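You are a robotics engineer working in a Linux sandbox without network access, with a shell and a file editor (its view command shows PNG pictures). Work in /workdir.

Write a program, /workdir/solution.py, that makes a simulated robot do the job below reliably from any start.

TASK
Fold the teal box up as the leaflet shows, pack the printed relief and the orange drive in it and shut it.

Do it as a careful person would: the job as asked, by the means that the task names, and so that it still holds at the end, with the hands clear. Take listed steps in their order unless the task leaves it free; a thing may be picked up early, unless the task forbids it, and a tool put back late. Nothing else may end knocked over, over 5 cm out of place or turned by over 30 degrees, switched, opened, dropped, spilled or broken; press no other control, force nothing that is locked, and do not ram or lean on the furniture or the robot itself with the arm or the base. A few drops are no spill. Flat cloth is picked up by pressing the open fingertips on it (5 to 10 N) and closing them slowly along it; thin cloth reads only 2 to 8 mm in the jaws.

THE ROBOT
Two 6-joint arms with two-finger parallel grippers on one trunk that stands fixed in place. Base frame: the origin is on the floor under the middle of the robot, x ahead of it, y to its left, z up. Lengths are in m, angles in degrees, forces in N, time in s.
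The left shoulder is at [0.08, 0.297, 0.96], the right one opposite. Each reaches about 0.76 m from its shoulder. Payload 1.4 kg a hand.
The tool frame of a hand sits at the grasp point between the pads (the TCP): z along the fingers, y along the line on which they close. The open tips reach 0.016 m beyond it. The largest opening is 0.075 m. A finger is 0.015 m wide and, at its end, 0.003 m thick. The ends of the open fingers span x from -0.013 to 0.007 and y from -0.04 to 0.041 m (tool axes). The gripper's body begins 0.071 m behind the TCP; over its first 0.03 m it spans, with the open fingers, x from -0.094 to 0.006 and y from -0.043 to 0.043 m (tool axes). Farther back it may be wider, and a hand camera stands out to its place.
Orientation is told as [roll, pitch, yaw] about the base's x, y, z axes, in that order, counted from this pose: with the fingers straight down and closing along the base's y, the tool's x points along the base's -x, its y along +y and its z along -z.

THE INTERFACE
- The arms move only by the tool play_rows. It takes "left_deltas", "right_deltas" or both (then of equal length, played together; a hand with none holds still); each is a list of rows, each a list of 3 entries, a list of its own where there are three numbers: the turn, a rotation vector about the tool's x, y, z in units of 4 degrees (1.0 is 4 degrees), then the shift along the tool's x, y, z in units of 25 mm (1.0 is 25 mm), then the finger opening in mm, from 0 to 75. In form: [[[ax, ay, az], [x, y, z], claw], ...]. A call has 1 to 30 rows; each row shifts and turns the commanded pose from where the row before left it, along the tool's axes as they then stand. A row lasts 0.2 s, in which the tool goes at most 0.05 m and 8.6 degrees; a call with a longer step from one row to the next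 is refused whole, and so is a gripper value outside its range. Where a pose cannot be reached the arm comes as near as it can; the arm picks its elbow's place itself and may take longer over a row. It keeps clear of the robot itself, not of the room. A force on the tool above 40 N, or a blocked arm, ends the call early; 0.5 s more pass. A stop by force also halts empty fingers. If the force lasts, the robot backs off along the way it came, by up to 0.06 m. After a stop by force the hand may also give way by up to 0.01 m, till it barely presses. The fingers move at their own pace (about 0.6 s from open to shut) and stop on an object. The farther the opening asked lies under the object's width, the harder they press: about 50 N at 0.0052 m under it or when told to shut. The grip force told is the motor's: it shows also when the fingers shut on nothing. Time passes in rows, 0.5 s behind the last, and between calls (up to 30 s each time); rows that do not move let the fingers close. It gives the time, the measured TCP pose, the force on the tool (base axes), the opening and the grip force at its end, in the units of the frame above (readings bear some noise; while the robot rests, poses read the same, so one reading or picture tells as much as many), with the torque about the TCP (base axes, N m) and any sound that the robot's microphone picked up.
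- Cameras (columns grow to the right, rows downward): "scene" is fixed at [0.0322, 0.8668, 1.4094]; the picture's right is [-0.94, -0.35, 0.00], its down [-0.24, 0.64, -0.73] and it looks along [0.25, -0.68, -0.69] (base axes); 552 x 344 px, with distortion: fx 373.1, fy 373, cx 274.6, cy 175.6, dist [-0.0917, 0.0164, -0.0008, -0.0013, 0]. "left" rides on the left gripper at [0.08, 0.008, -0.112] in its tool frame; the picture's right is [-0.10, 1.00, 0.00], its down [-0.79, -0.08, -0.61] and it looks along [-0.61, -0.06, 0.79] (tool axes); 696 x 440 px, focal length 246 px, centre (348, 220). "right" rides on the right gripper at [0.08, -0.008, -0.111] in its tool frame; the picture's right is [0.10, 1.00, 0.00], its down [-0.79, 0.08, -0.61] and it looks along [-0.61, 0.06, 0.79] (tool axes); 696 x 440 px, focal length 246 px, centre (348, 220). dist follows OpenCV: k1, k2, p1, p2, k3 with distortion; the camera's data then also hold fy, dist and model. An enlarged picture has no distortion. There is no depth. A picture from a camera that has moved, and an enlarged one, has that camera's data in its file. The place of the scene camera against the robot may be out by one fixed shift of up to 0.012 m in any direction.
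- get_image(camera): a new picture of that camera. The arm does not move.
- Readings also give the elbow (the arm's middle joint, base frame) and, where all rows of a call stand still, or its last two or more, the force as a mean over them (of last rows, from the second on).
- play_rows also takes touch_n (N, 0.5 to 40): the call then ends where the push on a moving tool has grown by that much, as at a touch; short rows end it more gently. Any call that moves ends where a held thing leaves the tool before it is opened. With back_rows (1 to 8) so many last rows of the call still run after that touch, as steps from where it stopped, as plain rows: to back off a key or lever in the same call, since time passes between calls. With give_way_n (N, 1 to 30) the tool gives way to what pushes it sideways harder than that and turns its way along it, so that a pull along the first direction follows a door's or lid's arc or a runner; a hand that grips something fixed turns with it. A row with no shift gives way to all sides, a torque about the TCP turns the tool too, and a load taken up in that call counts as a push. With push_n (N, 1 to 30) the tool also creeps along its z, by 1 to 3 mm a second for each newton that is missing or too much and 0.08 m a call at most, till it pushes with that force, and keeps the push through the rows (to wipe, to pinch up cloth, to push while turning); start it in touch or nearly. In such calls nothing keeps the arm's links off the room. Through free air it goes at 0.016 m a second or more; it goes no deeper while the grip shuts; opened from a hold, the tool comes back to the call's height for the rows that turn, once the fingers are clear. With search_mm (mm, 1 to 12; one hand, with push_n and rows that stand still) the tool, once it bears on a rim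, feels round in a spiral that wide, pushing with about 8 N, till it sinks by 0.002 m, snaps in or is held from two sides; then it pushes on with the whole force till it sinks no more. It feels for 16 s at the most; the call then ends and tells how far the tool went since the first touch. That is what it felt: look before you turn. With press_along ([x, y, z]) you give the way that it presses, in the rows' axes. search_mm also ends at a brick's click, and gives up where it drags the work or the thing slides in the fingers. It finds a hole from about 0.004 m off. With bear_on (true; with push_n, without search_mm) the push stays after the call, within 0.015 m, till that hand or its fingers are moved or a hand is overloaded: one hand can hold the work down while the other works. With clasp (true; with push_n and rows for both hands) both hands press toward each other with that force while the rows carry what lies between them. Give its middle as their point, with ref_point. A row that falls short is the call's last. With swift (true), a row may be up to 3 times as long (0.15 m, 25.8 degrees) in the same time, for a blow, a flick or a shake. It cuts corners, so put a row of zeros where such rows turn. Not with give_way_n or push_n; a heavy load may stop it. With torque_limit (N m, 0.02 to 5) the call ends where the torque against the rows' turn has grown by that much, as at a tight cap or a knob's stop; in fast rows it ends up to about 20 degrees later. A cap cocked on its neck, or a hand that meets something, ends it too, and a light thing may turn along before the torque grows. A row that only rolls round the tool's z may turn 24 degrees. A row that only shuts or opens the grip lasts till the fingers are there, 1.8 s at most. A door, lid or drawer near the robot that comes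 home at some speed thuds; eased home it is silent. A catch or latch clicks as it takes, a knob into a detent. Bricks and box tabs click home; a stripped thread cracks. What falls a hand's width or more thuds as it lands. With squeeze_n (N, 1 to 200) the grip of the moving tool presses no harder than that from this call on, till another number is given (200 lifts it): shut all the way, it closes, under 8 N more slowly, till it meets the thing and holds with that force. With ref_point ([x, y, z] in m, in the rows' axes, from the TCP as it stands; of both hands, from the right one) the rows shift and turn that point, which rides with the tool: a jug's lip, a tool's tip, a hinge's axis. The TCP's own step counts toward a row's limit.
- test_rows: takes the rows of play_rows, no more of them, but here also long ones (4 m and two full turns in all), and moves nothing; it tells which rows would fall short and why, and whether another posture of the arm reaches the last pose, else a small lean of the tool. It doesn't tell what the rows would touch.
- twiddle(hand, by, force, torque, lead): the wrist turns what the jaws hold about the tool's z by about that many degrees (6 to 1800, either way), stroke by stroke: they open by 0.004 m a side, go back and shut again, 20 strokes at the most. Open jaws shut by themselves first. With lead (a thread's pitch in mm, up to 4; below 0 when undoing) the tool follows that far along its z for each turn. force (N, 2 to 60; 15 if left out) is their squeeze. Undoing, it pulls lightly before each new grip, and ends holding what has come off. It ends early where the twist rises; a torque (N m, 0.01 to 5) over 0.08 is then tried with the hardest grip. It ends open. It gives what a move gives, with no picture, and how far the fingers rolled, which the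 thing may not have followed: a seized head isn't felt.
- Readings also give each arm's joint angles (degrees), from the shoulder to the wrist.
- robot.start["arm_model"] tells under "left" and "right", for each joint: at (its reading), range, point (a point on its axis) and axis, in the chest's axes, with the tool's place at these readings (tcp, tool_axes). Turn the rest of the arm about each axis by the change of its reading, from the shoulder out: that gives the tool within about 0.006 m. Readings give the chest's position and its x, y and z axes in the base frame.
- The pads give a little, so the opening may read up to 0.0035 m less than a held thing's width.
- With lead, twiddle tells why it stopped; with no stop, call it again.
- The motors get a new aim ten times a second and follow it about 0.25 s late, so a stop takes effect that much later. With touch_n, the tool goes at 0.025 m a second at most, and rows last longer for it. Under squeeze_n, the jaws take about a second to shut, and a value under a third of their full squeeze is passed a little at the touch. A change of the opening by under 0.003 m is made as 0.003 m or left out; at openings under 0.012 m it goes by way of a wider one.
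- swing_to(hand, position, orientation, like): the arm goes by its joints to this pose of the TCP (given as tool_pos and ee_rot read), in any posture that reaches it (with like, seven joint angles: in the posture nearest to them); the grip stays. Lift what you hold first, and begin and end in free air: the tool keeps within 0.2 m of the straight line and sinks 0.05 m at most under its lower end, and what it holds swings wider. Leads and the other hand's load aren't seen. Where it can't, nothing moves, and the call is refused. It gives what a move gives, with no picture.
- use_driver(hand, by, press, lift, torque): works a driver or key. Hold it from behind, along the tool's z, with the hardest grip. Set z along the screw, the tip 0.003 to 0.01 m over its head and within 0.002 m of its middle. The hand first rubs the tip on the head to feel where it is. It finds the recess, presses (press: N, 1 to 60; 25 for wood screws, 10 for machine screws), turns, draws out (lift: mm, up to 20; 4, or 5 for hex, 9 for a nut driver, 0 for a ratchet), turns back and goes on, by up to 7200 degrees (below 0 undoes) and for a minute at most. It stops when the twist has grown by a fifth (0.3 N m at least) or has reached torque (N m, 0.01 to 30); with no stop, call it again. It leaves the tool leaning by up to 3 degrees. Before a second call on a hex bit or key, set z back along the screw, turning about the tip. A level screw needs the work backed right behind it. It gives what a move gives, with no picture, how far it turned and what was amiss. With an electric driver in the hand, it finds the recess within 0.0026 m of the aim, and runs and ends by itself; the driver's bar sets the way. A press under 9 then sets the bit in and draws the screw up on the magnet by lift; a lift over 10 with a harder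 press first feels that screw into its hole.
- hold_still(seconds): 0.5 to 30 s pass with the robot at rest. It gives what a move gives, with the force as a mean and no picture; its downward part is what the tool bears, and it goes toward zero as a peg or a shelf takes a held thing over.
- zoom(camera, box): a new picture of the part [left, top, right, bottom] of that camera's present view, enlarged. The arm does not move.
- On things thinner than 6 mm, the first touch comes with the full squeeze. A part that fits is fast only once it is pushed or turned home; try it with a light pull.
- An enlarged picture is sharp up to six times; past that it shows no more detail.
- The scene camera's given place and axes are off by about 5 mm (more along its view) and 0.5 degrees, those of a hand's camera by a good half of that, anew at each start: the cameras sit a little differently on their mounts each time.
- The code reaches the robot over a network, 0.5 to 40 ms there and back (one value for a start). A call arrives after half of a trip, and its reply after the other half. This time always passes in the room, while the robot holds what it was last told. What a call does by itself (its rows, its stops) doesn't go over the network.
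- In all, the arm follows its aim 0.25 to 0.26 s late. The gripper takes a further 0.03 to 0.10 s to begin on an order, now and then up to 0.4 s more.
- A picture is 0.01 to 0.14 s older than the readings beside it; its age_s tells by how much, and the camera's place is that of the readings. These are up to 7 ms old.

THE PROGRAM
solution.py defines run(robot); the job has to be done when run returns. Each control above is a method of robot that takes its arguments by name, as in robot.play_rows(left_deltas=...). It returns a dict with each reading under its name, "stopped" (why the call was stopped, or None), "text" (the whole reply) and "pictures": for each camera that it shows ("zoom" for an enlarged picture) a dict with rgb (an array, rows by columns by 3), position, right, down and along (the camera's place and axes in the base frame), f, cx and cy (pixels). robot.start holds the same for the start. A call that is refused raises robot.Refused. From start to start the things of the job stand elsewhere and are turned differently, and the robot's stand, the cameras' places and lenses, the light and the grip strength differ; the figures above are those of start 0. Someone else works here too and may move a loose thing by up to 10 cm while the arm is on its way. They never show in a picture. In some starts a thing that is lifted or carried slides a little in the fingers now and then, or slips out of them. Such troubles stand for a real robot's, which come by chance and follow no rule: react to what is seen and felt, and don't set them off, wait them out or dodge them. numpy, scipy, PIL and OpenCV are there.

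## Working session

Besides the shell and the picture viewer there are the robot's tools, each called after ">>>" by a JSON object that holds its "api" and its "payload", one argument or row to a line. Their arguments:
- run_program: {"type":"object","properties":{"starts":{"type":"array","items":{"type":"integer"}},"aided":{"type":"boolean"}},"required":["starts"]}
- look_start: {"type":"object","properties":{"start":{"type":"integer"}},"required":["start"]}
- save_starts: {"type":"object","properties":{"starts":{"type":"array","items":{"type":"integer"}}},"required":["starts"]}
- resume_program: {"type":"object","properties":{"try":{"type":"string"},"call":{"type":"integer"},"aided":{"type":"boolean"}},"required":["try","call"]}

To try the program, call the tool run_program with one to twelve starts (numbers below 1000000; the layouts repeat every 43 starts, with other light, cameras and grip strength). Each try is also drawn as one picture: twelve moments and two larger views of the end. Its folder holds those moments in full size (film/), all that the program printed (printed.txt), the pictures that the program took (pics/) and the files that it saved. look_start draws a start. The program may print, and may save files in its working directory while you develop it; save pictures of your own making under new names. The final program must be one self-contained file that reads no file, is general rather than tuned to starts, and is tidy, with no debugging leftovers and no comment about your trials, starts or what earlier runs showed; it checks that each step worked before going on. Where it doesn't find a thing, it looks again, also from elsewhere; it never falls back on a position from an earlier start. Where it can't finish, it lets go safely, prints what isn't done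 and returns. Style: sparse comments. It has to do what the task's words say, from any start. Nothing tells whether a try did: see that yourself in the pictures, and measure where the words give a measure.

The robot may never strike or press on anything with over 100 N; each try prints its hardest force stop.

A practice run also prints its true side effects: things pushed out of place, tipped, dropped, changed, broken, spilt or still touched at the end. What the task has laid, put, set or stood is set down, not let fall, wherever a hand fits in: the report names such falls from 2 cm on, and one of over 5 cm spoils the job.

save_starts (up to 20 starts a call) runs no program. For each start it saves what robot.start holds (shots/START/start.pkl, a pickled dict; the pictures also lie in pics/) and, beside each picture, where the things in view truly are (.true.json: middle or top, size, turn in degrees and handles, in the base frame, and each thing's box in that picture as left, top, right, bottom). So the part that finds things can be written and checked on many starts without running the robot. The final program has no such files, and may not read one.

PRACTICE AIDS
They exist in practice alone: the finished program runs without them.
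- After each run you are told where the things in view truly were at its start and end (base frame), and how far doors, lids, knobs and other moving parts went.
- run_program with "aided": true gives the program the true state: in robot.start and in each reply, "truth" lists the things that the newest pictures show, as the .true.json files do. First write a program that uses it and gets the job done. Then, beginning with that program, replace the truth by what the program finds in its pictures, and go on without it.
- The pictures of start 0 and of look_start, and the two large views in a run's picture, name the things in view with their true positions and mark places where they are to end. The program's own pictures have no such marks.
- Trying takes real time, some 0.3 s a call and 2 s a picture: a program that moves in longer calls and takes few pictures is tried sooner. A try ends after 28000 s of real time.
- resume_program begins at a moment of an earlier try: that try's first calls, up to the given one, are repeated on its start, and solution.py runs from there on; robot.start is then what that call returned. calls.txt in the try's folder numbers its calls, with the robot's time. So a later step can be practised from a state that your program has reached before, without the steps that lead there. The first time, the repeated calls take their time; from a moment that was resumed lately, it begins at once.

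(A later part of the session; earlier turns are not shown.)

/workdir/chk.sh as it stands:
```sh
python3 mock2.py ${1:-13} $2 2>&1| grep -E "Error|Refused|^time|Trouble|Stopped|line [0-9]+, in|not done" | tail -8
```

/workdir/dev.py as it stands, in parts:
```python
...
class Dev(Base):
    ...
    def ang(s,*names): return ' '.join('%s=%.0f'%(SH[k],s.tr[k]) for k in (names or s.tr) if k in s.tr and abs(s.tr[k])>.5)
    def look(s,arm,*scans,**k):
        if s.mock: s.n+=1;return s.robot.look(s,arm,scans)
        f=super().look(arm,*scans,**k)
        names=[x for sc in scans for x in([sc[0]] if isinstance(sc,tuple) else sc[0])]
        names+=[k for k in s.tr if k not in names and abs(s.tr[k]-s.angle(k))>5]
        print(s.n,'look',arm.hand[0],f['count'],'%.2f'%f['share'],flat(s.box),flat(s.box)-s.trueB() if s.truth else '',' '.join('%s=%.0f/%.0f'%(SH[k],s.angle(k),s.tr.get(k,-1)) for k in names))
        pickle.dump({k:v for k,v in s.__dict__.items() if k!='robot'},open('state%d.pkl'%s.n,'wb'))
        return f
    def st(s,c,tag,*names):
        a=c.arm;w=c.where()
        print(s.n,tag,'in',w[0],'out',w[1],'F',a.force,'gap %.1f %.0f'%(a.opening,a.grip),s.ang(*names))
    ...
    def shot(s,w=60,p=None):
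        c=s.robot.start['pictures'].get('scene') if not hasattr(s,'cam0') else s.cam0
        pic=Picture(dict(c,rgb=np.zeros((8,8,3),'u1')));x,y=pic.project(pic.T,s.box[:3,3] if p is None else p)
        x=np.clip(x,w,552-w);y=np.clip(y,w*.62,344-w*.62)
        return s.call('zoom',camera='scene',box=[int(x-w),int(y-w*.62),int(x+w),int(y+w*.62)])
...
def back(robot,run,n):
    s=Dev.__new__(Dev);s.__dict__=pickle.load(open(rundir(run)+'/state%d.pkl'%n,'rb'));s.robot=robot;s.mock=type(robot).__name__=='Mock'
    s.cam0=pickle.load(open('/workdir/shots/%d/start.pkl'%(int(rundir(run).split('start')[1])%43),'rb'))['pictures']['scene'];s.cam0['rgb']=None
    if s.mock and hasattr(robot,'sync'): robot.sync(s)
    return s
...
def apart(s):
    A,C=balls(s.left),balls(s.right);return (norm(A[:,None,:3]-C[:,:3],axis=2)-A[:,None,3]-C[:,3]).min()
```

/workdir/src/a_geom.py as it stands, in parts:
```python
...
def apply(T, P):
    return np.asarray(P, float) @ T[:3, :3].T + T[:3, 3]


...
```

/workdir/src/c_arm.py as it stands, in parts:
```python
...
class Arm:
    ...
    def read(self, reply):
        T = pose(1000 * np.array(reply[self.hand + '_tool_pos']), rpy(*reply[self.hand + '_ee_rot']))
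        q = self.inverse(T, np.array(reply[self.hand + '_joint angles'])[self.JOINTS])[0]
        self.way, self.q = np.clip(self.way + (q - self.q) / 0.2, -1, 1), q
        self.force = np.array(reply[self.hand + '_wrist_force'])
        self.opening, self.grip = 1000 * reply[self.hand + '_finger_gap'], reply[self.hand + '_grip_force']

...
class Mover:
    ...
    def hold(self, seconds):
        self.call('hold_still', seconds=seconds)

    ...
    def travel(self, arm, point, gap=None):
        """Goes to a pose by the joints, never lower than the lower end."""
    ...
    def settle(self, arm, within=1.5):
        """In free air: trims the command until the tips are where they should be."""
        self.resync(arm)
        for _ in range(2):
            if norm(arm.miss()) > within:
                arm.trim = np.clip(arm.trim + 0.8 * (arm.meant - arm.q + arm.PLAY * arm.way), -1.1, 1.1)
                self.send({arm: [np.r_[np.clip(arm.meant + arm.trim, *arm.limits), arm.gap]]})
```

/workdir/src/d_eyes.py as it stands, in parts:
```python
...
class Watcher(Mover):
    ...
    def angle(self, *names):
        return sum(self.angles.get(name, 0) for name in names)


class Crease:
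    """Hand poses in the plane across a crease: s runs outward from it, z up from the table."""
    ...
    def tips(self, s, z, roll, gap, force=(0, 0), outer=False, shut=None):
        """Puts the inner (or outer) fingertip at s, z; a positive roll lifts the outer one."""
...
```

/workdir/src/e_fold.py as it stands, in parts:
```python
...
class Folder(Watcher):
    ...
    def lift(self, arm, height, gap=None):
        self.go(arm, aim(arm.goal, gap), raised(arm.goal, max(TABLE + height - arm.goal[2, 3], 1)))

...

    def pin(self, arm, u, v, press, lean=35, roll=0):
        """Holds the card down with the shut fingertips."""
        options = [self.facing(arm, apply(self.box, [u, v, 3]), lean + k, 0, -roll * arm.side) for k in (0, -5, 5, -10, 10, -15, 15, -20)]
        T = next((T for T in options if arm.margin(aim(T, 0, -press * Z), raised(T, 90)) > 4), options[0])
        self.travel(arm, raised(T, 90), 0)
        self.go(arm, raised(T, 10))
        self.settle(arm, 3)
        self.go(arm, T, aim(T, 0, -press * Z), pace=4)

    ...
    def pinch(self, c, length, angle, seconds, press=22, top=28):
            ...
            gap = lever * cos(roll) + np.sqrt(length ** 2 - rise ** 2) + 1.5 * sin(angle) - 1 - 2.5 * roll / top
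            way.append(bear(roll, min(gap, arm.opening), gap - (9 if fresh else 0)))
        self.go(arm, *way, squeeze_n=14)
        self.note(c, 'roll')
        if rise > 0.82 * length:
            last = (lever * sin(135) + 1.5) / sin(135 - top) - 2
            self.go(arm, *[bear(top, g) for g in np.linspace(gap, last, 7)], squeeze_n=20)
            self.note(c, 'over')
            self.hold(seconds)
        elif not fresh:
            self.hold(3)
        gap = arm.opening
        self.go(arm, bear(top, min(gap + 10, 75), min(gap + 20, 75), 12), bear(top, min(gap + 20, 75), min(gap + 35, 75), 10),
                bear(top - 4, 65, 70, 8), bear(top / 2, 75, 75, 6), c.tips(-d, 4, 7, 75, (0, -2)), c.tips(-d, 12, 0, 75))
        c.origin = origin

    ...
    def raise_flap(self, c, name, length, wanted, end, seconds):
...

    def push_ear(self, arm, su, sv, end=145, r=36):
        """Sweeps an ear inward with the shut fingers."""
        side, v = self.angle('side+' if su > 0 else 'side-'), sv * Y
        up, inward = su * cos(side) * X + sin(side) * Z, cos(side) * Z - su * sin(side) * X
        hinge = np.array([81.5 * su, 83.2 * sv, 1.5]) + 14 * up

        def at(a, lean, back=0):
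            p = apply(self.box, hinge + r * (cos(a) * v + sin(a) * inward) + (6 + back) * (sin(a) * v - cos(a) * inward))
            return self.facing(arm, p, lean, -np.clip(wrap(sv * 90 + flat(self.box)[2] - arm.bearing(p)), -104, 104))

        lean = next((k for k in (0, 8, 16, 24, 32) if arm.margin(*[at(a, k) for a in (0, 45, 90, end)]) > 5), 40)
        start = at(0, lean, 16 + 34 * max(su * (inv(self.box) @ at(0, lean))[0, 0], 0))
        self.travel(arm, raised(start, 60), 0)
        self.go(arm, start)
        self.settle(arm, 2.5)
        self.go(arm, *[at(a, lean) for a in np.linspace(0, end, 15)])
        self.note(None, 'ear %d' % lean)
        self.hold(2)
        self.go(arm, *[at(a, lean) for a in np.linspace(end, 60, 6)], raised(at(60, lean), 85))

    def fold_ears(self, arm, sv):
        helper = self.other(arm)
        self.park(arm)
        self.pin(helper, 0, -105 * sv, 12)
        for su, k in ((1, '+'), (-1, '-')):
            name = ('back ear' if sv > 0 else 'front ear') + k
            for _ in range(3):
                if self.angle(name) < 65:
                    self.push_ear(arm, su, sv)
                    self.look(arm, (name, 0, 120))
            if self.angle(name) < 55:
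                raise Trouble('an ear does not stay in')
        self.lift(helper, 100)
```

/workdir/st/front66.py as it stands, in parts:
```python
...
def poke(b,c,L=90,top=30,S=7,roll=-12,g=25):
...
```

>>> {"api": "resume_program", "payload": {
  "try": "runs/067_start13",
  "call": 245,
  "aided": true
}}

```text
start 13: the program ran to its end; ended at 668 s after 139 calls; force stops 0; side effects: none; picture: runs/068_start13/film.png
truly, at the start (base frame, m): teal box middle [0.419, 0.055, 0.741], turned -10.0 degrees; printed relief middle [0.403, -0.168, 0.752], turned 171.0 degrees; teal box inside top [0.419, 0.056, 0.743], turned -10.0 degrees; orange drive middle [0.538, -0.239, 0.749], turned 114.0 degrees; teal box left side middle [0.317, 0.073, 0.741], turned to 0.0 degrees (shut 90.0, open 0.0); teal box left back ear middle [0.337, 0.179, 0.741], turned to 0.0 degrees (shut 90.0, open 0.0); teal box left front ear middle [0.298, -0.035, 0.741], turned to -0.0 degrees (shut 90.0, open 0.0); teal box back wall middle [0.438, 0.161, 0.741], turned to -0.0 degrees (shut 90.0, open 0.0); teal box front wall middle [0.399, -0.052, 0.741], turned to -0.0 degrees (shut 90.0, open 0.0); teal box wall top middle [0.395, -0.076, 0.741], turned to 0.0 degrees (shut 90.0, open 0.0); teal box inner wall middle [0.39, -0.1, 0.741], turned to 0.0 degrees (shut 90.0, open 0.0); teal box right side middle [0.52, 0.036, 0.741], turned to 0.0 degrees (shut 90.0, open 0.0); teal box left lid wing middle [0.365, 0.282, 0.741], turned to 0.0 degrees (shut 90.0, open 0.0); teal box right back ear middle [0.539, 0.142, 0.741], turned to 0.0 degrees (shut 90.0, open 0.0); teal box lid middle [0.457, 0.262, 0.741], turned to 0.0 degrees (shut 90.0, open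 0.0); teal box right front ear middle [0.5, -0.072, 0.741], turned to -0.0 degrees (shut 90.0, open 0.0)
truly, at the end (base frame, m): teal box middle [0.381, 0.147, 0.742], turned -1.0 degrees; printed relief middle [0.403, -0.168, 0.752], turned 171.0 degrees; teal box inside top [0.381, 0.148, 0.743], turned -1.0 degrees; orange drive middle [0.538, -0.239, 0.749], turned 114.0 degrees; teal box lid flap middle [0.386, 0.438, 0.759], turned to 94.8 degrees (shut 90.0, open 0.0); teal box lid middle [0.385, 0.358, 0.741], turned to 0.0 degrees (shut 90.0, open 0.0); teal box right lid wing middle [0.46, 0.359, 0.758], turned to 97.5 degrees (shut 90.0, open 0.0); teal box left lid wing middle [0.307, 0.362, 0.758], turned to 87.7 degrees (shut 90.0, open 0.0); teal box back wall middle [0.383, 0.255, 0.742], turned to -0.0 degrees (shut 90.0, open 0.0); teal box right back ear middle [0.44, 0.234, 0.763], turned to 77.8 degrees (shut 90.0, open 0.0); teal box left back ear middle [0.324, 0.235, 0.763], turned to 80.3 degrees (shut 90.0, open 0.0); teal box right side middle [0.463, 0.145, 0.763], turned to 88.8 degrees (shut 90.0, open 0.0); teal box left side middle [0.299, 0.148, 0.763], turned to 88.8 degrees (shut 90.0, open 0.0); teal box wall top middle [0.379, 0.063, 0.785], turned to 85.4 degrees (shut 90.0, open 0.0); teal box inner wall middle [0.379, 0.067, 0.764], turned to 93.6 degrees (shut 90.0, open 0.0); teal box front wall middle [0.379, 0.06, 0.763], turned to 89.3 degrees (shut 90.0, open 0.0)
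truly, parts that move: teal box left side turns from 90 (shut) to 0 (open) degrees: 0 at the start, 0 to 88.8 on the way, 88.8 at the end; teal box left back ear turns from 90 (shut) to 0 (open) degrees: 0 at the start, 0 to 80.6 on the way, 80.3 at the end; teal box left front ear turns from 90 (shut) to 0 (open) degrees: -0 at the start, -0 to 89.7 on the way, 89.5 at the end; teal box back wall turns from 90 (shut) to 0 (open) degrees: -0 at the start, -0.5 to 0.4 on the way, -0 at the end; teal box front wall turns from 90 (shut) to 0 (open) degrees: -0 at the start, -0 to 89.9 on the way, 89.3 at the end; teal box wall top turns from 90 (shut) to 0 (open) degrees: 0 at the start, 0 to 85.5 on the way, 85.4 at the end; teal box inner wall turns from 90 (shut) to 0 (open) degrees: 0 at the start, 0 to 108.3 on the way, 93.6 at the end; teal box right side turns from 90 (shut) to 0 (open) degrees: 0 at the start, 0 to 88.8 on the way, 88.8 at the end
 over in [-34.3   2.1] out [-8.  16.6] F [ 2.  -0.5 15.4] gap 30.0 2 w+=122
277 look l 111 0.89 [378.  140.3  -2.3] [-6.  -1.7 -0.3] w+=71/72
283 overfold in [-56.    2.5] out [-22.    9.8] F [-2.2  0.9 19. ] gap 34.8 0 w+=164
287 look l 104 0.62 [377.2 140.1  -2.5] [-6.8 -1.9 -0.5] w+=98/98
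290 look l 112 0.87 [378.6 139.4  -2.6] [-5.4 -2.6 -0.6] w-=12/0
295 sq in [-31.5   0.9] out [34.   0.2] F [-1.4  1.1 22.3] gap 65.5 6 w-=1
296 roll in [-36.1   5. ] out [10.3 29.8] F [-1.3  1.2 25.2] gap 52.6 0 
300 look l 115 0.89 [375.9 140.3  -2.4] [-7.1 -1.7 -0.4] w-=1/0
305 sq in [-30.7   0.8] out [33.4 -2.2] F [ 0.9 -0.1 21.7] gap 64.2 16 
306 roll in [-36.2   5.2] out [ 5.4 26.5] F [ 0.   0.8 22.3] gap 46.7 0 w-=7
309 look l 120 0.92 [375.4 141.1  -2.1] [-7.6 -1.9 -0.1] w-=10/7
314 sq in [-30.1   1.5] out [32.   0.9] F [ 0.   1.8 21.1] gap 62.1 7 w-=9
315 roll in [-35.8   4.5] out [ 8.5 27.6] F [-1.1  1.1 23.8] gap 50.0 0 w-=8
319 look l 130 0.86 [373.8 140.7  -2. ] [-8.2 -3.3 -1. ] w-=10/8
324 sq in [-33.    1.2] out [31.8 -0.1] F [-0.8  1.7 24. ] gap 64.8 7 w-=8
325 roll in [-35.7   5.3] out [12.2 30.9] F [ 0.1  1.1 25.4] gap 54.3 8 w-=62
329 look l 110 0.86 [374.2 141.7  -1.9] [-6.8 -2.3 -0.9] w-=30/32
334 sq in [-35.3   1. ] out [28.7  0.4] F [ 2.   0.5 21.6] gap 64.0 8 w-=32
335 roll in [-39.4   4.9] out [-3.1 24.3] F [ 1.   1.3 22.3] gap 41.2 0 w-=99
336 over in [-37.1   4.7] out [-15.2  16.6] F [-1.4  0.3 23.4] gap 24.9 2 w-=128
340 look l 104 0.83 [373.4 141.7  -1.6] [-7.6 -2.3 -0.6] w-=75/76
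346 overfold in [-49.3   3.2] out [-15.3  10.9] F [ 1.3  1.3 19.5] gap 34.8 0 w-=148
350 look l 105 0.88 [374.  142.5  -1.4] [-6.  -1.5 -0.4] w-=88/88
353 look l 215 0.77 [373.7 143.5  -1.3] [-6.3 -0.5 -0.3] fla=0/1
358 sq in [-33.9   1.7] out [35.5 -0.8] F [ 0.9  0.2 23.1] gap 69.5 13 fla=1
359 roll in [-37.2   3.6] out [ 4.4 24.9] F [ 1.2 -1.1 25. ] gap 46.7 0 fla=23
362 look l 220 0.78 [373.6 145.7  -1.4] [-6.4 -1.3 -0.4] fla=22/23
367 sq in [-34.3   1.4] out [30.1  0.9] F [ 0.  -0.6 17.9] gap 64.4 11 fla=26
368 roll in [-39.7   3.5] out [-0.1 24.1] F [ 0.1  0.1 24.8] gap 44.6 0 fla=91
369 over in [-38.1   3.9] out [-14.9  16. ] F [ 0.7  2.1 24.6] gap 26.2 0 fla=122
373 look l 205 0.77 [373.9 144.7  -1.5] [-7.1 -1.3 -0.5] fla=73/71
379 overfold in [-53.8   1.5] out [-19.3   8.3] F [-0.4 -0.6 19.3] gap 35.2 0 fla=160
383 look l 197 0.59 [374.7 145.   -1.3] [-6.3 -2.  -0.3] fla=100/95
s-=89 be-=80 fe-=90 fro=89 top=85 inn=94 s+=89 w-=88 be+=78 fe+=90 w+=98 fla=95
```

```bash
cd /workdir
tail -1 runs/068_start13/calls.txt
cat > solution.py <<'E'
import sys; sys.path.insert(0,'/workdir')
from dev import *
G=('back','lid','flap','wing+','wing-','back ear+','back ear-')
def face(be,la,r,off=1.5): return [0,1.5]+43*ray(be)+r*ray(be+la)+off*ray(be+la-90)
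def run(robot):
    b=back(robot,68,384);L,R=b.arms
    f=Crease(b,R,[0,-86.6],[0,-1],-1);c=Crease(b,L,[0,86.7],[0,1],1)
    b.travel(R,f.tips(-21,90,0,35));b.look(R);b.go(R,f.tips(-21,55,0,35));b.settle(R)
    b.go(R,f.tips(-21,16,0,35),pace=15);b.go(R,*[f.tips(-8,16,0,9,shut=0)]*4,squeeze_n=20);b.st(f,'held')
    def mid(p,roll,gap,shut=None): return c.tips(*(p-gap/2*ray(roll)),roll,gap,shut=shut)
    b.travel(L,mid([205,70],0,40));b.go(L,mid([205,45],0,40));b.settle(L);b.go(L,mid([205,10],0,40),pace=15)
    b.go(L,*[mid([205,10],0,3,0)]*4,squeeze_n=12);b.st(c,'grip',*G)
    P=lambda t:face(.8*t,.2*t,162.8,-8.5)
    b.go(L,*[mid(P(t),t,3,0) for t in (5,10,20,30,40,48)],pace=15);b.st(c,'up',*G);b.shot()
    b.go(L,*[mid(P(t),t,3,0) for t in (40,30,22)],pace=20);b.st(c,'back',*G)
    b.go(L,*[mid(P(22),22,30)]*3,mid(P(22)+45*ray(112),22,30));b.st(c,'free',*G)
    I=lambda p,roll=-45,F=(0,0):c.tips(*p,roll,0,F)
    b.go(L,I((235,110),0),I((250,60),-30),I((225,20)),I((175,14)));b.st(c,'under',*G)
    for part in (((15,3),(30,5),(45,7)),((60,10),(75,12),(85,15)),((90,25),(90,35))):
        b.go(L,*[I(face(be,la,130),min(-45+max(be+la-100,0)*.7,0)) for be,la in part],pace=20);b.st(c,part[-1],*G)
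    b.shot()
    b.go(R,*[f.tips(-21,16,0,35)]*3,f.tips(-21,52,0,35),f.tips(60,75,-15,35));b.st(c,'R off',*G)
    for part in ((45,52),(60,68),(75,),(82,),(90,)):
        b.go(L,*[I(face(90,la,130),min(-45+(la-10)*.7,0)) for la in part],pace=12);b.st(c,part[-1],*G)
    b.go(L,I(face(90,90,130),0,(0,-10)));b.st(c,'press',*G);b.shot()
    b.go(L,I(face(90,90,130),0),*[I(face(90,la,130),0) for la in (80,70)],pace=10);b.st(c,'rel',*G)
    b.go(L,I(face(90,40,140),-20));b.st(c,'rel',*G);b.shot()
E
sh chk.sh
```

```text
384 667.8 s play_rows
time 40 pics 1 cpu 0 {'run limit j3': (-4, 399, 'l', 381, 456, 760), 'run apart': (23, 404, 'r', 372, 61, 792)}
```

```bash
cd /workdir; sed -i 's/roll=-45,F/roll=-38,F/; s/min(-45+max(be+la-100,0)\*.7,0)/min(-40+max(be+la-100,0)*.6,0)/; s/min(-45+(la-10)\*.7,0)/min(-40+(la-10)*.6,0)/' solution.py; sh chk.sh
```

```text
time 39 pics 1 cpu 0 {'run apart': (19, 404, 'r', 372, 61, 792)}
```

>>> {"api": "resume_program", "payload": {
  "try": "runs/068_start13",
  "call": 384,
  "aided": true
}}

```text
start 13: the program ran to its end; ended at 713 s after 32 calls; force stops 0; side effects: none; picture: runs/069_start13/film.png
truly, at the start (base frame, m): teal box middle [0.419, 0.055, 0.741], turned -10.0 degrees; printed relief middle [0.403, -0.168, 0.752], turned 171.0 degrees; teal box inside top [0.419, 0.056, 0.743], turned -10.0 degrees; orange drive middle [0.538, -0.239, 0.749], turned 114.0 degrees; teal box left side middle [0.317, 0.073, 0.741], turned to 0.0 degrees (shut 90.0, open 0.0); teal box left back ear middle [0.337, 0.179, 0.741], turned to 0.0 degrees (shut 90.0, open 0.0); teal box left front ear middle [0.298, -0.035, 0.741], turned to -0.0 degrees (shut 90.0, open 0.0); teal box back wall middle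 [0.438, 0.161, 0.741], turned to -0.0 degrees (shut 90.0, open 0.0); teal box front wall middle [0.399, -0.052, 0.741], turned to -0.0 degrees (shut 90.0, open 0.0); teal box wall top middle [0.395, -0.076, 0.741], turned to 0.0 degrees (shut 90.0, open 0.0); teal box inner wall middle [0.39, -0.1, 0.741], turned to 0.0 degrees (shut 90.0, open 0.0); teal box right side middle [0.52, 0.036, 0.741], turned to 0.0 degrees (shut 90.0, open 0.0); teal box left lid wing middle [0.365, 0.282, 0.741], turned to 0.0 degrees (shut 90.0, open 0.0); teal box right back ear middle [0.539, 0.142, 0.741], turned to 0.0 degrees (shut 90.0, open 0.0); teal box lid middle [0.457, 0.262, 0.741], turned to 0.0 degrees (shut 90.0, open 0.0); teal box right front ear middle [0.5, -0.072, 0.741], turned to -0.0 degrees (shut 90.0, open 0.0)
truly, at the end (base frame, m): teal box middle [0.38, 0.135, 0.741], turned 0.0 degrees; printed relief middle [0.403, -0.168, 0.752], turned 171.0 degrees; teal box inside top [0.38, 0.137, 0.743], turned 0.0 degrees; orange drive middle [0.538, -0.239, 0.749], turned 114.0 degrees; teal box wall top middle [0.38, 0.052, 0.785], turned to 83.0 degrees (shut 90.0, open 0.0); teal box front wall middle [0.38, 0.048, 0.763], turned to 89.3 degrees (shut 90.0, open 0.0); teal box inner wall middle [0.38, 0.055, 0.764], turned to 95.9 degrees (shut 90.0, open 0.0); teal box lid middle [0.38, 0.179, 0.79], turned to 128.3 degrees (shut 90.0, open 0.0); teal box lid flap middle [0.38, 0.096, 0.798], turned to 88.4 degrees (shut 90.0, open 0.0); teal box right lid wing middle [0.452, 0.172, 0.776], turned to 109.5 degrees (shut 90.0, open 0.0); teal box left lid wing middle [0.308, 0.172, 0.776], turned to 108.2 degrees (shut 90.0, open 0.0); teal box right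 side middle [0.462, 0.135, 0.763], turned to 88.4 degrees (shut 90.0, open 0.0); teal box right back ear middle [0.459, 0.194, 0.763], turned to 172.0 degrees (shut 90.0, open 0.0); teal box left side middle [0.298, 0.135, 0.763], turned to 88.4 degrees (shut 90.0, open 0.0); teal box left back ear middle [0.301, 0.194, 0.763], turned to 172.0 degrees (shut 90.0, open 0.0); teal box back wall middle [0.38, 0.24, 0.754], turned to 34.3 degrees (shut 90.0, open 0.0)
truly, parts that move: teal box left side turns from 90 (shut) to 0 (open) degrees: 0 at the start, 0 to 88.9 on the way, 88.4 at the end; teal box left back ear turns from 90 (shut) to 0 (open) degrees: 0 at the start, 0 to 172 on the way, 172 at the end; teal box left front ear turns from 90 (shut) to 0 (open) degrees: -0 at the start, -0 to 90 on the way, 89.9 at the end; teal box back wall turns from 90 (shut) to 0 (open) degrees: -0 at the start, -0.5 to 34.3 on the way, 34.3 at the end; teal box front wall turns from 90 (shut) to 0 (open) degrees: -0 at the start, -0 to 90.6 on the way, 89.3 at the end; teal box wall top turns from 90 (shut) to 0 (open) degrees: 0 at the start, 0 to 85.5 on the way, 83 at the end; teal box inner wall turns from 90 (shut) to 0 (open) degrees: 0 at the start, 0 to 95.9 on the way, 95.9 at the end; teal box right side turns from 90 (shut) to 0 (open) degrees: 0 at the start, 0 to 88.9 on the way, 88.4 at the end
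386 look r 185 0.83 [378.5 146.5  -1.5] [-2.5 -0.5 -0.5] 
390 held in [-10.2  16.6] out [-1.1 16.6] F [4.  1.8 1.3] gap 9.1 21 s-=89 be-=80 fe-=90 fro=90 top=86 inn=95 s+=89 w-=88 be+=78 fe+=90 w+=98 fla=95
396 grip in [201.6   6.7] out [204.3   6.7] F [-0.8 -1.6 -0.2] gap 2.7 15 fla=90 w+=98 w-=88 be+=78 be-=80
397 up in [137.7 150.1] out [139.5 152.1] F [-1.5  1.  -0.2] gap 2.7 14 lid=30 fla=88 w+=98 w-=88 be+=78 be-=80
399 back in [187.4  79.8] out [189.9  80.8] F [ 0.7 -0.4 -0.2] gap 2.7 15 lid=15 fla=88 w+=98 w-=88 be+=78 be-=80
400 free in [158.2 119.5] out [185.6 130.7] F [ 0.7  0.7 -0.7] gap 29.6 0 lid=6 fla=88 w+=98 w-=88 be+=78 be-=80
401 under in [189.1   8.9] out [189.1   8.9] F [ 0.9  6.4 -0.1] gap 0.0 19 lid=6 fla=88 w+=98 w-=88 be+=78 be-=80
402 (45, 7) in [114.6 131.1] out [114.6 131.1] F [1.9 2.4 0. ] gap 0.0 19 bac=19 lid=36 fla=88 w+=98 w-=88 be+=78 be-=80
403 (85, 15) in [-16.  170.5] out [-16.  170.5] F [-0.1  1.1  0.4] gap 0.0 19 bac=19 lid=88 fla=88 w+=98 w-=88 be+=80 be-=80
404 (90, 35) in [-44.4 170.3] out [-44.4 170.3] F [ 0.8 11.4 12.4] gap 0.0 20 bac=19 lid=88 fla=88 w+=98 w-=88 be+=98 be-=80
406 R off in [-66.4 170.4] out [-66.4 170.4] F [0.  2.3 7.3] gap 0.0 20 bac=19 lid=88 fla=88 w+=97 w-=89 be+=101 be-=114
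407 52 in [-97.  170.9] out [-97.  170.9] F [-0.6  4.6 17.8] gap 0.0 19 bac=19 lid=88 fla=88 w+=97 w-=90 be+=108 be-=125
408 68 in [-129.7  101.5] out [-129.7  101.5] F [-0.8 -0.3  2.5] gap 0.0 19 bac=19 lid=128 fla=88 w+=108 w-=102 be+=166 be-=169
409 75 in [-135.1   85.8] out [-135.1   85.8] F [ 0.1 -0.9  2.3] gap 0.0 20 bac=19 lid=128 fla=88 w+=107 w-=102 be+=171 be-=172
410 82 in [-139.1   81.4] out [-139.1   81.4] F [ 0.4 -2.1  4.3] gap 0.0 20 bac=19 lid=128 fla=88 w+=107 w-=103 be+=172 be-=172
411 90 in [-141.2   76.4] out [-141.2   76.4] F [-1.4  0.8 13. ] gap 0.0 19 bac=19 lid=129 fla=88 w+=108 w-=107 be+=172 be-=172
412 press in [-143.6   73.5] out [-143.6   73.5] F [-1.2 -0.8 20.4] gap 0.0 20 bac=19 lid=129 fla=88 w+=117 w-=115 be+=172 be-=172
414 rel in [-124.4   88.8] out [-124.4   88.8] F [-0.8 -0.3 -1.1] gap 0.0 20 bac=19 lid=128 fla=88 w+=112 w-=111 be+=172 be-=172
415 rel in [-89.4 150.5] out [-89.4 150.5] F [ 1.   0.3 -0.4] gap 0.0 19 bac=19 lid=128 fla=88 w+=110 w-=108 be+=172 be-=172
```

```bash
cd /workdir
python3 - <<'E'
s=open('src/e_fold.py').read()
s=s.replace("def push_ear(self, arm, su, sv, end=145, r=36):","def push_ear(self, arm, su, sv, angle, end, seconds, r=36):")
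s=s.replace("""for a in (0, 45, 90, end)]) > 5), 40)
        start = at(0, lean, 16 + 34 * max(su * (inv(self.box) @ at(0, lean))[0, 0], 0))""","""for a in (angle, 90, end)]) > 5), 40)
        start = at(angle, lean, 16 + 34 * cos(angle) * max(su * (inv(self.box) @ at(0, lean))[0, 0], 0))""")
s=s.replace("np.linspace(0, end, 15)])","np.linspace(angle, end, int((end - angle) / 10) + 2)])").replace("""        self.hold(2)
        self.go(arm, *[at(a, lean) for a in np.linspace(end, 60, 6)]""","""        self.hold(seconds)
        self.go(arm, *[at(a, lean) for a in np.linspace(end, 60, 6)]""")
s=s.replace("self.push_ear(arm, su, sv)","self.push_ear(arm, su, sv, self.angle(name), 145, 2)")
open('src/e_fold.py','w').write(s)
s=open('solution.py').read()
s=s.replace("    def mid(","""    b.lift(L,110)
    for su,k in ((1,'+'),(-1,'-')):
        b.push_ear(L,su,1,78,168,6);b.look(L,('back ear'+k,60,120))
    def mid(""")
s=s.replace("b.st(c,'free',*G)","b.shot();b.st(c,'free',*G)")
open('solution.py','w').write(s)
E
sh chk.sh
```

```text
time 73 pics 3 cpu 1 {'push_ear apart': (-5, 394, 'l', 444, 192, 755), 'run apart': (19, 420, 'r', 372, 61, 792)}
```

```bash
cd /workdir; python3 - <<'E'
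s=open('src/e_fold.py').read()
s=s.replace("def pin(self, arm, u, v, press, lean=35, roll=0):","def pin(self, arm, u, v, press, lean=35, roll=0, z=3):").replace("apply(self.box, [u, v, 3]), lean + k","apply(self.box, [u, v, z]), lean + k")
open('src/e_fold.py','w').write(s)
s=open('solution.py').read()
a=s.index("    b.travel(R,f.tips(-21,90");e=s.index("    b.lift(L,110)");m=s.index("    def mid(")
s=s[:a]+"    b.travel(R,f.tips(10,110,0,35));b.look(R);b.pin(R,0,-83,10,35,z=46)\n"+s[e:m]+"    b.lift(R,100);b.travel(L,c.tips(150,110,0,40))\n"+s[a:e]+s[m:]
open('solution.py','w').write(s)
E
sh chk.sh
```

```text
time 83 pics 4 cpu 1 {'push_ear apart': (17, 394, 'l', 434, 198, 756), 'run apart': (19, 428, 'r', 372, 61, 792)}
```

>>> {"api": "resume_program", "payload": {
  "try": "runs/068_start13",
  "call": 384,
  "aided": true
}}

```text
start 13: the program ran to its end; ended at 761 s after 60 calls; force stops 0; side effects: none; picture: runs/070_start13/film.png
truly, at the start (base frame, m): teal box middle [0.419, 0.055, 0.741], turned -10.0 degrees; printed relief middle [0.403, -0.168, 0.752], turned 171.0 degrees; teal box inside top [0.419, 0.056, 0.743], turned -10.0 degrees; orange drive middle [0.538, -0.239, 0.749], turned 114.0 degrees; teal box left side middle [0.317, 0.073, 0.741], turned to 0.0 degrees (shut 90.0, open 0.0); teal box left back ear middle [0.337, 0.179, 0.741], turned to 0.0 degrees (shut 90.0, open 0.0); teal box left front ear middle [0.298, -0.035, 0.741], turned to -0.0 degrees (shut 90.0, open 0.0); teal box back wall middle [0.438, 0.161, 0.741], turned to -0.0 degrees (shut 90.0, open 0.0); teal box front wall middle [0.399, -0.052, 0.741], turned to -0.0 degrees (shut 90.0, open 0.0); teal box wall top middle [0.395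, -0.076, 0.741], turned to 0.0 degrees (shut 90.0, open 0.0); teal box inner wall middle [0.39, -0.1, 0.741], turned to 0.0 degrees (shut 90.0, open 0.0); teal box right side middle [0.52, 0.036, 0.741], turned to 0.0 degrees (shut 90.0, open 0.0); teal box left lid wing middle [0.365, 0.282, 0.741], turned to 0.0 degrees (shut 90.0, open 0.0); teal box right back ear middle [0.539, 0.142, 0.741], turned to 0.0 degrees (shut 90.0, open 0.0); teal box lid middle [0.457, 0.262, 0.741], turned to 0.0 degrees (shut 90.0, open 0.0); teal box right front ear middle [0.5, -0.072, 0.741], turned to -0.0 degrees (shut 90.0, open 0.0)
truly, at the end (base frame, m): teal box middle [0.385, 0.134, 0.741], turned 1.0 degrees; printed relief middle [0.403, -0.168, 0.752], turned 171.0 degrees; orange drive middle [0.538, -0.239, 0.749], turned 114.0 degrees; teal box wall top middle [0.386, 0.05, 0.785], turned to 83.5 degrees (shut 90.0, open 0.0); teal box front wall middle [0.386, 0.047, 0.763], turned to 89.3 degrees (shut 90.0, open 0.0); teal box inner wall middle [0.386, 0.054, 0.764], turned to 95.5 degrees (shut 90.0, open 0.0); teal box lid middle [0.384, 0.178, 0.79], turned to 128.0 degrees (shut 90.0, open 0.0); teal box lid flap middle [0.385, 0.095, 0.798], turned to 90.2 degrees (shut 90.0, open 0.0); teal box left lid wing middle [0.312, 0.17, 0.776], turned to 107.9 degrees (shut 90.0, open 0.0); teal box right lid wing middle [0.456, 0.171, 0.776], turned to 109.1 degrees (shut 90.0, open 0.0); teal box left side middle [0.302, 0.133, 0.763], turned to 88.4 degrees (shut 90.0, open 0.0); teal box left back ear middle [0.305, 0.192, 0.763], turned to 172.0 degrees (shut 90.0, open 0.0); teal box right side middle [0.467, 0.135, 0.763], turned to 88.4 degrees (shut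 90.0, open 0.0); teal box right back ear middle [0.463, 0.194, 0.763], turned to 172.0 degrees (shut 90.0, open 0.0); teal box back wall middle [0.383, 0.238, 0.754], turned to 34.5 degrees (shut 90.0, open 0.0); leaflet middle [0.749, 0.064, 0.873], turned -100.0 degrees
truly, parts that move: teal box left side turns from 90 (shut) to 0 (open) degrees: 0 at the start, 0 to 88.9 on the way, 88.4 at the end; teal box left back ear turns from 90 (shut) to 0 (open) degrees: 0 at the start, 0 to 172 on the way, 172 at the end; teal box left front ear turns from 90 (shut) to 0 (open) degrees: -0 at the start, -0 to 90 on the way, 89.9 at the end; teal box back wall turns from 90 (shut) to 0 (open) degrees: -0 at the start, -0 to 34.5 on the way, 34.5 at the end; teal box front wall turns from 90 (shut) to 0 (open) degrees: -0 at the start, -0 to 90.6 on the way, 89.3 at the end; teal box wall top turns from 90 (shut) to 0 (open) degrees: 0 at the start, 0 to 85.9 on the way, 83.5 at the end; teal box inner wall turns from 90 (shut) to 0 (open) degrees: 0 at the start, 0 to 95.5 on the way, 95.5 at the end; teal box right side turns from 90 (shut) to 0 (open) degrees: 0 at the start, 0 to 88.9 on the way, 88.4 at the end
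6 fe+=90 w+=98 fla=95
400 look l 149 0.82 [374.  146.3  -1.8] [-8.  -1.7 -0.8] be+=99/98
404 ear 0 s-=89 be-=172 fe-=90 fro=90 top=85 inn=94 s+=89 w-=88 be+=98 fe+=90 w+=98 fla=95
407 look l 175 0.90 [376.4 145.7  -1.3] [-5.6 -2.3 -0.3] be-=101/102
411 look r 196 0.83 [379.2 149.9  -1.1] [-3.8  0.9 -0.1] 
417 held in [-7.  20.2] out [ 2.3 20.2] F [ 2.8  2.  -0.1] gap 9.3 18 s-=89 be-=102 fe-=90 fro=90 top=86 inn=95 s+=89 w-=88 be+=98 fe+=90 w+=98 fla=95
423 grip in [201.4   5.3] out [204.1   5.3] F [0.5 0.  0.1] gap 2.7 15 fla=89 w+=98 w-=88 be+=98 be-=102
424 up in [138.5 153.6] out [140.3 155.6] F [-0.5  0.3  0. ] gap 2.7 14 lid=14 fla=90 w+=98 w-=88 be+=98 be-=102
426 back in [185.8  80.1] out [188.3  81.1] F [-0.7  0.4  0. ] gap 2.7 14 lid=4 fla=90 w+=98 w-=88 be+=98 be-=102
428 free in [157.1 118.5] out [184.5 129.6] F [-0.6  0.7 -1.1] gap 29.6 0 lid=-2 fla=90 w+=98 w-=88 be+=98 be-=102
429 under in [188.5   7.5] out [188.5   7.5] F [0.8 4.6 0.2] gap 0.0 0 lid=-4 fla=90 w+=97 w-=88 be+=98 be-=102
430 (45, 7) in [134.  133.8] out [134.  133.8] F [1.  6.7 4.4] gap 0.0 0 lid=21 fla=90 w+=97 w-=88 be+=98 be-=102
431 (85, 15) in [-18.2 173.9] out [-18.2 173.9] F [0.7 1.7 0.3] gap 0.0 1 lid=87 fla=90 w+=97 w-=88 be+=98 be-=102
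432 (90, 35) in [-50.3 172.3] out [-50.3 172.3] F [-0.9  8.3 13.5] gap 0.0 0 lid=88 fla=90 w+=97 w-=88 be+=98 be-=118
434 R off in [-72.6 158.3] out [-72.6 158.3] F [1.1 1.1 0.9] gap 0.0 0 bac=24 lid=99 fla=90 w+=103 w-=96 be+=145 be-=158
435 52 in [-105.6  127.9] out [-105.6  127.9] F [-0.6  0.8 -0.3] gap 0.0 0 bac=24 lid=118 fla=90 w+=103 w-=96 be+=164 be-=171
436 68 in [-126.   100.7] out [-126.   100.7] F [-0.8 -0.5  2.8] gap 0.0 0 bac=24 lid=128 fla=90 w+=102 w-=99 be+=170 be-=172
437 75 in [-134.5   89.2] out [-134.5   89.2] F [ 0.9 -1.3  4.5] gap 0.0 0 bac=24 lid=128 fla=90 w+=102 w-=101 be+=172 be-=172
438 82 in [-138.4   84.3] out [-138.4   84.3] F [-0.3 -0.8  6. ] gap 0.0 0 bac=24 lid=128 fla=90 w+=103 w-=102 be+=172 be-=172
439 90 in [-142.5   76.9] out [-142.5   76.9] F [-0.4 -1.1 11. ] gap 0.0 1 bac=24 lid=129 fla=90 w+=113 w-=111 be+=172 be-=172
440 press in [-143.8   76. ] out [-143.8   76. ] F [ 0.  -0.7 21.7] gap 0.0 0 bac=24 lid=129 fla=90 w+=117 w-=116 be+=172 be-=172
442 rel in [-123.4   90. ] out [-123.4   90. ] F [-1.1  0.3 -0.8] gap 0.0 0 bac=24 lid=128 fla=90 w+=111 w-=110 be+=172 be-=172
443 rel in [-87.2 150.4] out [-87.2 150.4] F [ 0.5 -0.5 -0.3] gap 0.0 0 bac=24 lid=128 fla=90 w+=109 w-=108 be+=172 be-=172
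```

```bash
cd /workdir
cat > solution.py <<'E'
import sys; sys.path.insert(0,'/workdir')
from dev import *
G=('back','lid','flap','wing+','wing-','back ear+','back ear-')
def face(be,la,r,off=1.5): return [0,1.5]+43*ray(be)+r*ray(be+la)+off*ray(be+la-90)
def run(robot):
    b=back(robot,70,423);L,R=b.arms
    f=Crease(b,R,[0,-86.6],[0,-1],-1);c=Crease(b,L,[0,86.7],[0,1],1)
    def mid(p,roll,gap,shut=None): return c.tips(*(p-gap/2*ray(roll)),roll,gap,shut=shut)
    P=lambda t:face(.85*t,.15*t,162.8,-6)
    b.go(L,*[mid(P(t),min(t,50),3,0) for t in (5,10,20,30,40,50,60,66)],pace=18);b.shot();b.st(c,'up',*G)
    b.go(L,*[mid(P(t),t,3,0) for t in (50,40,30,25)],pace=20);b.st(c,'back',*G)
    b.go(L,*[mid(P(25),25,30)]*3,mid(P(25)+45*ray(115),25,30));b.shot();b.st(c,'free',*G)
    I=lambda p,roll=-38,F=(0,0):c.tips(*p,roll,0,F)
    tip=lambda be,la:face(be,la,164,4)-30*ray(max(be+la,59))
    b.go(L,I((235,125),0),I((250,70),-30),I((225,20)),I(tip(10,0)));b.st(c,'under',*G)
    for part in (((18,2),(30,6),(42,10)),((54,14),(66,18),(78,22)),((88,26),(91,35))):
        b.go(L,*[I(tip(be,la),min(-38+max(be+la-100,0)*.6,0)) for be,la in part],pace=20);b.st(c,part[-1],*G)
    b.shot();print(b.ang(*G))
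    b.go(R,*[f.tips(-21,16,0,35)]*3,f.tips(-21,52,0,35),f.tips(60,75,-15,35));b.st(c,'R off',*G)
    for part in ((45,52),(60,68),(75,),(82,),(90,)):
        b.go(L,*[I(tip(91,la),min(-38+(la-10)*.6,0)) for la in part],pace=12);b.st(c,part[-1],*G)
    b.go(L,I(tip(90,90),0,(0,-10)));b.shot();b.st(c,'press',*G)
    b.go(L,I(tip(90,90),0),*[I(tip(90,la),0) for la in (80,70)],pace=10);b.st(c,'rel',*G)
    b.go(L,I(face(90,30,150),-20));b.shot();b.st(c,'rel',*G)
E
sh chk.sh
```

```text
time 27 pics 0 cpu 0 {'run apart': (13, 433, 'r', 377, 66, 792)}
```

>>> {"api": "resume_program", "payload": {
  "try": "runs/070_start13",
  "call": 423,
  "aided": true
}}

```text
start 13: the program crashed; ended at 751 s after 11 calls; force stops 0; side effects: scan box lid is still touched; picture: runs/071_start13/film.png
truly, at the start (base frame, m): teal box middle [0.419, 0.055, 0.741], turned -10.0 degrees; printed relief middle [0.403, -0.168, 0.752], turned 171.0 degrees; teal box inside top [0.419, 0.056, 0.743], turned -10.0 degrees; orange drive middle [0.538, -0.239, 0.749], turned 114.0 degrees; teal box left side middle [0.317, 0.073, 0.741], turned to 0.0 degrees (shut 90.0, open 0.0); teal box left back ear middle [0.337, 0.179, 0.741], turned to 0.0 degrees (shut 90.0, open 0.0); teal box left front ear middle [0.298, -0.035, 0.741], turned to -0.0 degrees (shut 90.0, open 0.0); teal box back wall middle [0.438, 0.161, 0.741], turned to -0.0 degrees (shut 90.0, open 0.0); teal box front wall middle [0.399, -0.052, 0.741], turned to -0.0 degrees (shut 90.0, open 0.0); teal box wall top middle [0.395, -0.076, 0.741], turned to 0.0 degrees (shut 90.0, open 0.0); teal box inner wall middle [0.39, -0.1, 0.741], turned to 0.0 degrees (shut 90.0, open 0.0); teal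 box right side middle [0.52, 0.036, 0.741], turned to 0.0 degrees (shut 90.0, open 0.0); teal box left lid wing middle [0.365, 0.282, 0.741], turned to 0.0 degrees (shut 90.0, open 0.0); teal box right back ear middle [0.539, 0.142, 0.741], turned to 0.0 degrees (shut 90.0, open 0.0); teal box lid middle [0.457, 0.262, 0.741], turned to 0.0 degrees (shut 90.0, open 0.0); teal box right front ear middle [0.5, -0.072, 0.741], turned to -0.0 degrees (shut 90.0, open 0.0)
truly, at the end (base frame, m): teal box middle [0.383, 0.145, 0.741], turned 0.0 degrees; printed relief middle [0.403, -0.168, 0.752], turned 171.0 degrees; teal box inside top [0.383, 0.147, 0.743], turned 0.0 degrees; orange drive middle [0.538, -0.239, 0.749], turned 114.0 degrees; teal box wall top middle [0.382, 0.061, 0.785], turned to 84.7 degrees (shut 90.0, open 0.0); teal box inner wall middle [0.382, 0.065, 0.764], turned to 94.3 degrees (shut 90.0, open 0.0); teal box front wall middle [0.382, 0.058, 0.763], turned to 89.3 degrees (shut 90.0, open 0.0); teal box lid flap middle [0.383, 0.13, 0.914], turned to 90.5 degrees (shut 90.0, open 0.0); teal box lid middle [0.383, 0.188, 0.854], turned to 31.0 degrees (shut 90.0, open 0.0); teal box right front ear middle [0.437, 0.061, 0.763], turned to 89.5 degrees (shut 90.0, open 0.0); teal box left front ear middle [0.327, 0.062, 0.764], turned to 89.5 degrees (shut 90.0, open 0.0); teal box right lid wing middle [0.458, 0.172, 0.848], turned to 97.4 degrees (shut 90.0, open 0.0); teal box left lid wing middle [0.305, 0.173, 0.848], turned to 87.6 degrees (shut 90.0, open 0.0); teal box right side middle [0.465, 0.144, 0.763], turned to 88.9 degrees (shut 90.0, open 0.0); teal box left side middle [0.301, 0.146, 0.763], turned to 88.9 degrees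 (shut 90.0, open 0.0); teal box back wall middle [0.383, 0.231, 0.763], turned to 90.9 degrees (shut 90.0, open 0.0)
truly, parts that move: teal box left side turns from 90 (shut) to 0 (open) degrees: 0 at the start, 0 to 88.9 on the way, 88.9 at the end; teal box left back ear turns from 90 (shut) to 0 (open) degrees: 0 at the start, 0 to 172 on the way, 101.8 at the end; teal box left front ear turns from 90 (shut) to 0 (open) degrees: -0 at the start, -0 to 89.5 on the way, 89.5 at the end; teal box back wall turns from 90 (shut) to 0 (open) degrees: -0 at the start, -0 to 91 on the way, 90.9 at the end; teal box front wall turns from 90 (shut) to 0 (open) degrees: -0 at the start, -0 to 90.3 on the way, 89.3 at the end; teal box wall top turns from 90 (shut) to 0 (open) degrees: 0 at the start, 0 to 85.9 on the way, 84.7 at the end; teal box inner wall turns from 90 (shut) to 0 (open) degrees: 0 at the start, 0 to 94.8 on the way, 94.3 at the end; teal box right side turns from 90 (shut) to 0 (open) degrees: 0 at the start, 0 to 88.9 on the way, 88.9 at the end
425 up in [ 87.2 188.3] out [ 88.9 190.4] F [-2.   1.5  0.2] gap 2.7 15 lid=14 fla=75 w+=98 w-=88 be+=98 be-=102
426 back in [181.7  86.4] out [184.1  87.5] F [-0.1 -0.1 -0.9] gap 2.7 14 lid=2 fla=90 w+=98 w-=88 be+=98 be-=102
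428 free in [151.5 124.5] out [178.4 136.9] F [ 0.6 -0.2 -1. ] gap 29.6 0 lid=-1 fla=90 w+=98 w-=88 be+=98 be-=102
429 under in [185.7   5.2] out [185.7   5.2] F [ 2.   1.  -1.1] gap 0.0 0 lid=-1 fla=90 w+=97 w-=88 be+=98 be-=102
430 (42, 10) in [123.7 128.5] out [123.7 128.5] F [ 1.8  1.1 -0.3] gap 0.0 0 lid=8 fla=90 w+=97 w-=88 be+=98 be-=102
431 (78, 22) in [ -7.7 172.2] out [ -7.7 172.2] F [2.1 1.4 0.9] gap 0.0 0 bac=83 lid=11 fla=90 w+=97 w-=88 be+=98 be-=102
432 (91, 35) in [-73.1 153.7] out [-73.1 153.7] F [-1.2  1.6 -0.4] gap 0.0 0 bac=91 lid=32 fla=90 w+=97 w-=88 be+=99 be-=102
bac=91 lid=32 fla=90 w+=97 w-=88 be+=99 be-=102
434 STOP right hand out of reach, approached as far as the arm can: row 4 (row 4: the arm would meet the other arm; short by 0.007 m and 0.0 degrees)
right joints allow a turn about the tool's z of: [70.0, 0.0
Traceback (most recent call last):
  File "solution.py", line 19, in run
    b.go(R,*[f.tips(-21,16,0,35)]*3,f.tips(-21,52,0,35),f.tips(60,75,-15,35));b.st(c,'R off',*G)
    ~~~~^^^^^^^^^^^^^^^^^^^^^^^^^^^^^^^^^^^^^^^^^^^^^^^^^^^^^^^^^^^^^^^^^^^^^
  File "/workdir/src/c_arm.py", line 196, in go
    self.send({arm: plan}, **options)
    ~~~~~~~~~^^^^^^^^^^^^^^^^^^^^^^^^
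  File "/workdir/src/c_arm.py", line 183, in send
    raise Stopped('a move was cut short: %s' % (reply.get('stopped') or 'out of reach'))
c_arm.Stopped: a move was cut short: out of reach
```

```bash
cd /workdir
python3 - <<'E'
s=open('solution.py').read()
a=s.index("    b.go(L,*[mid(P(t),min(t,50)");e=s.index("    I=lambda");s=s[:a]+s[e:]
a=s.index("    b.go(L,I((235,125)");e=s.index("    b.go(R,*[f.tips");s=s[:a]+"    b.go(L,I(tip(90,18),-38));b.st(c,'up',*G)\n"+s[e:]
s=s.replace("back(robot,70,423)","back(robot,71,431)").replace("for part in ((45,52)","for part in ((26,35),(45,52)").replace("f.tips(-21,52,0,35),f.tips(60,75,-15,35)","f.tips(-21,52,-5,35),f.tips(70,70,-20,35)")
open('solution.py','w').write(s)
E
sh chk.sh
```

```text
time 13 pics 0 cpu 0 {}
```

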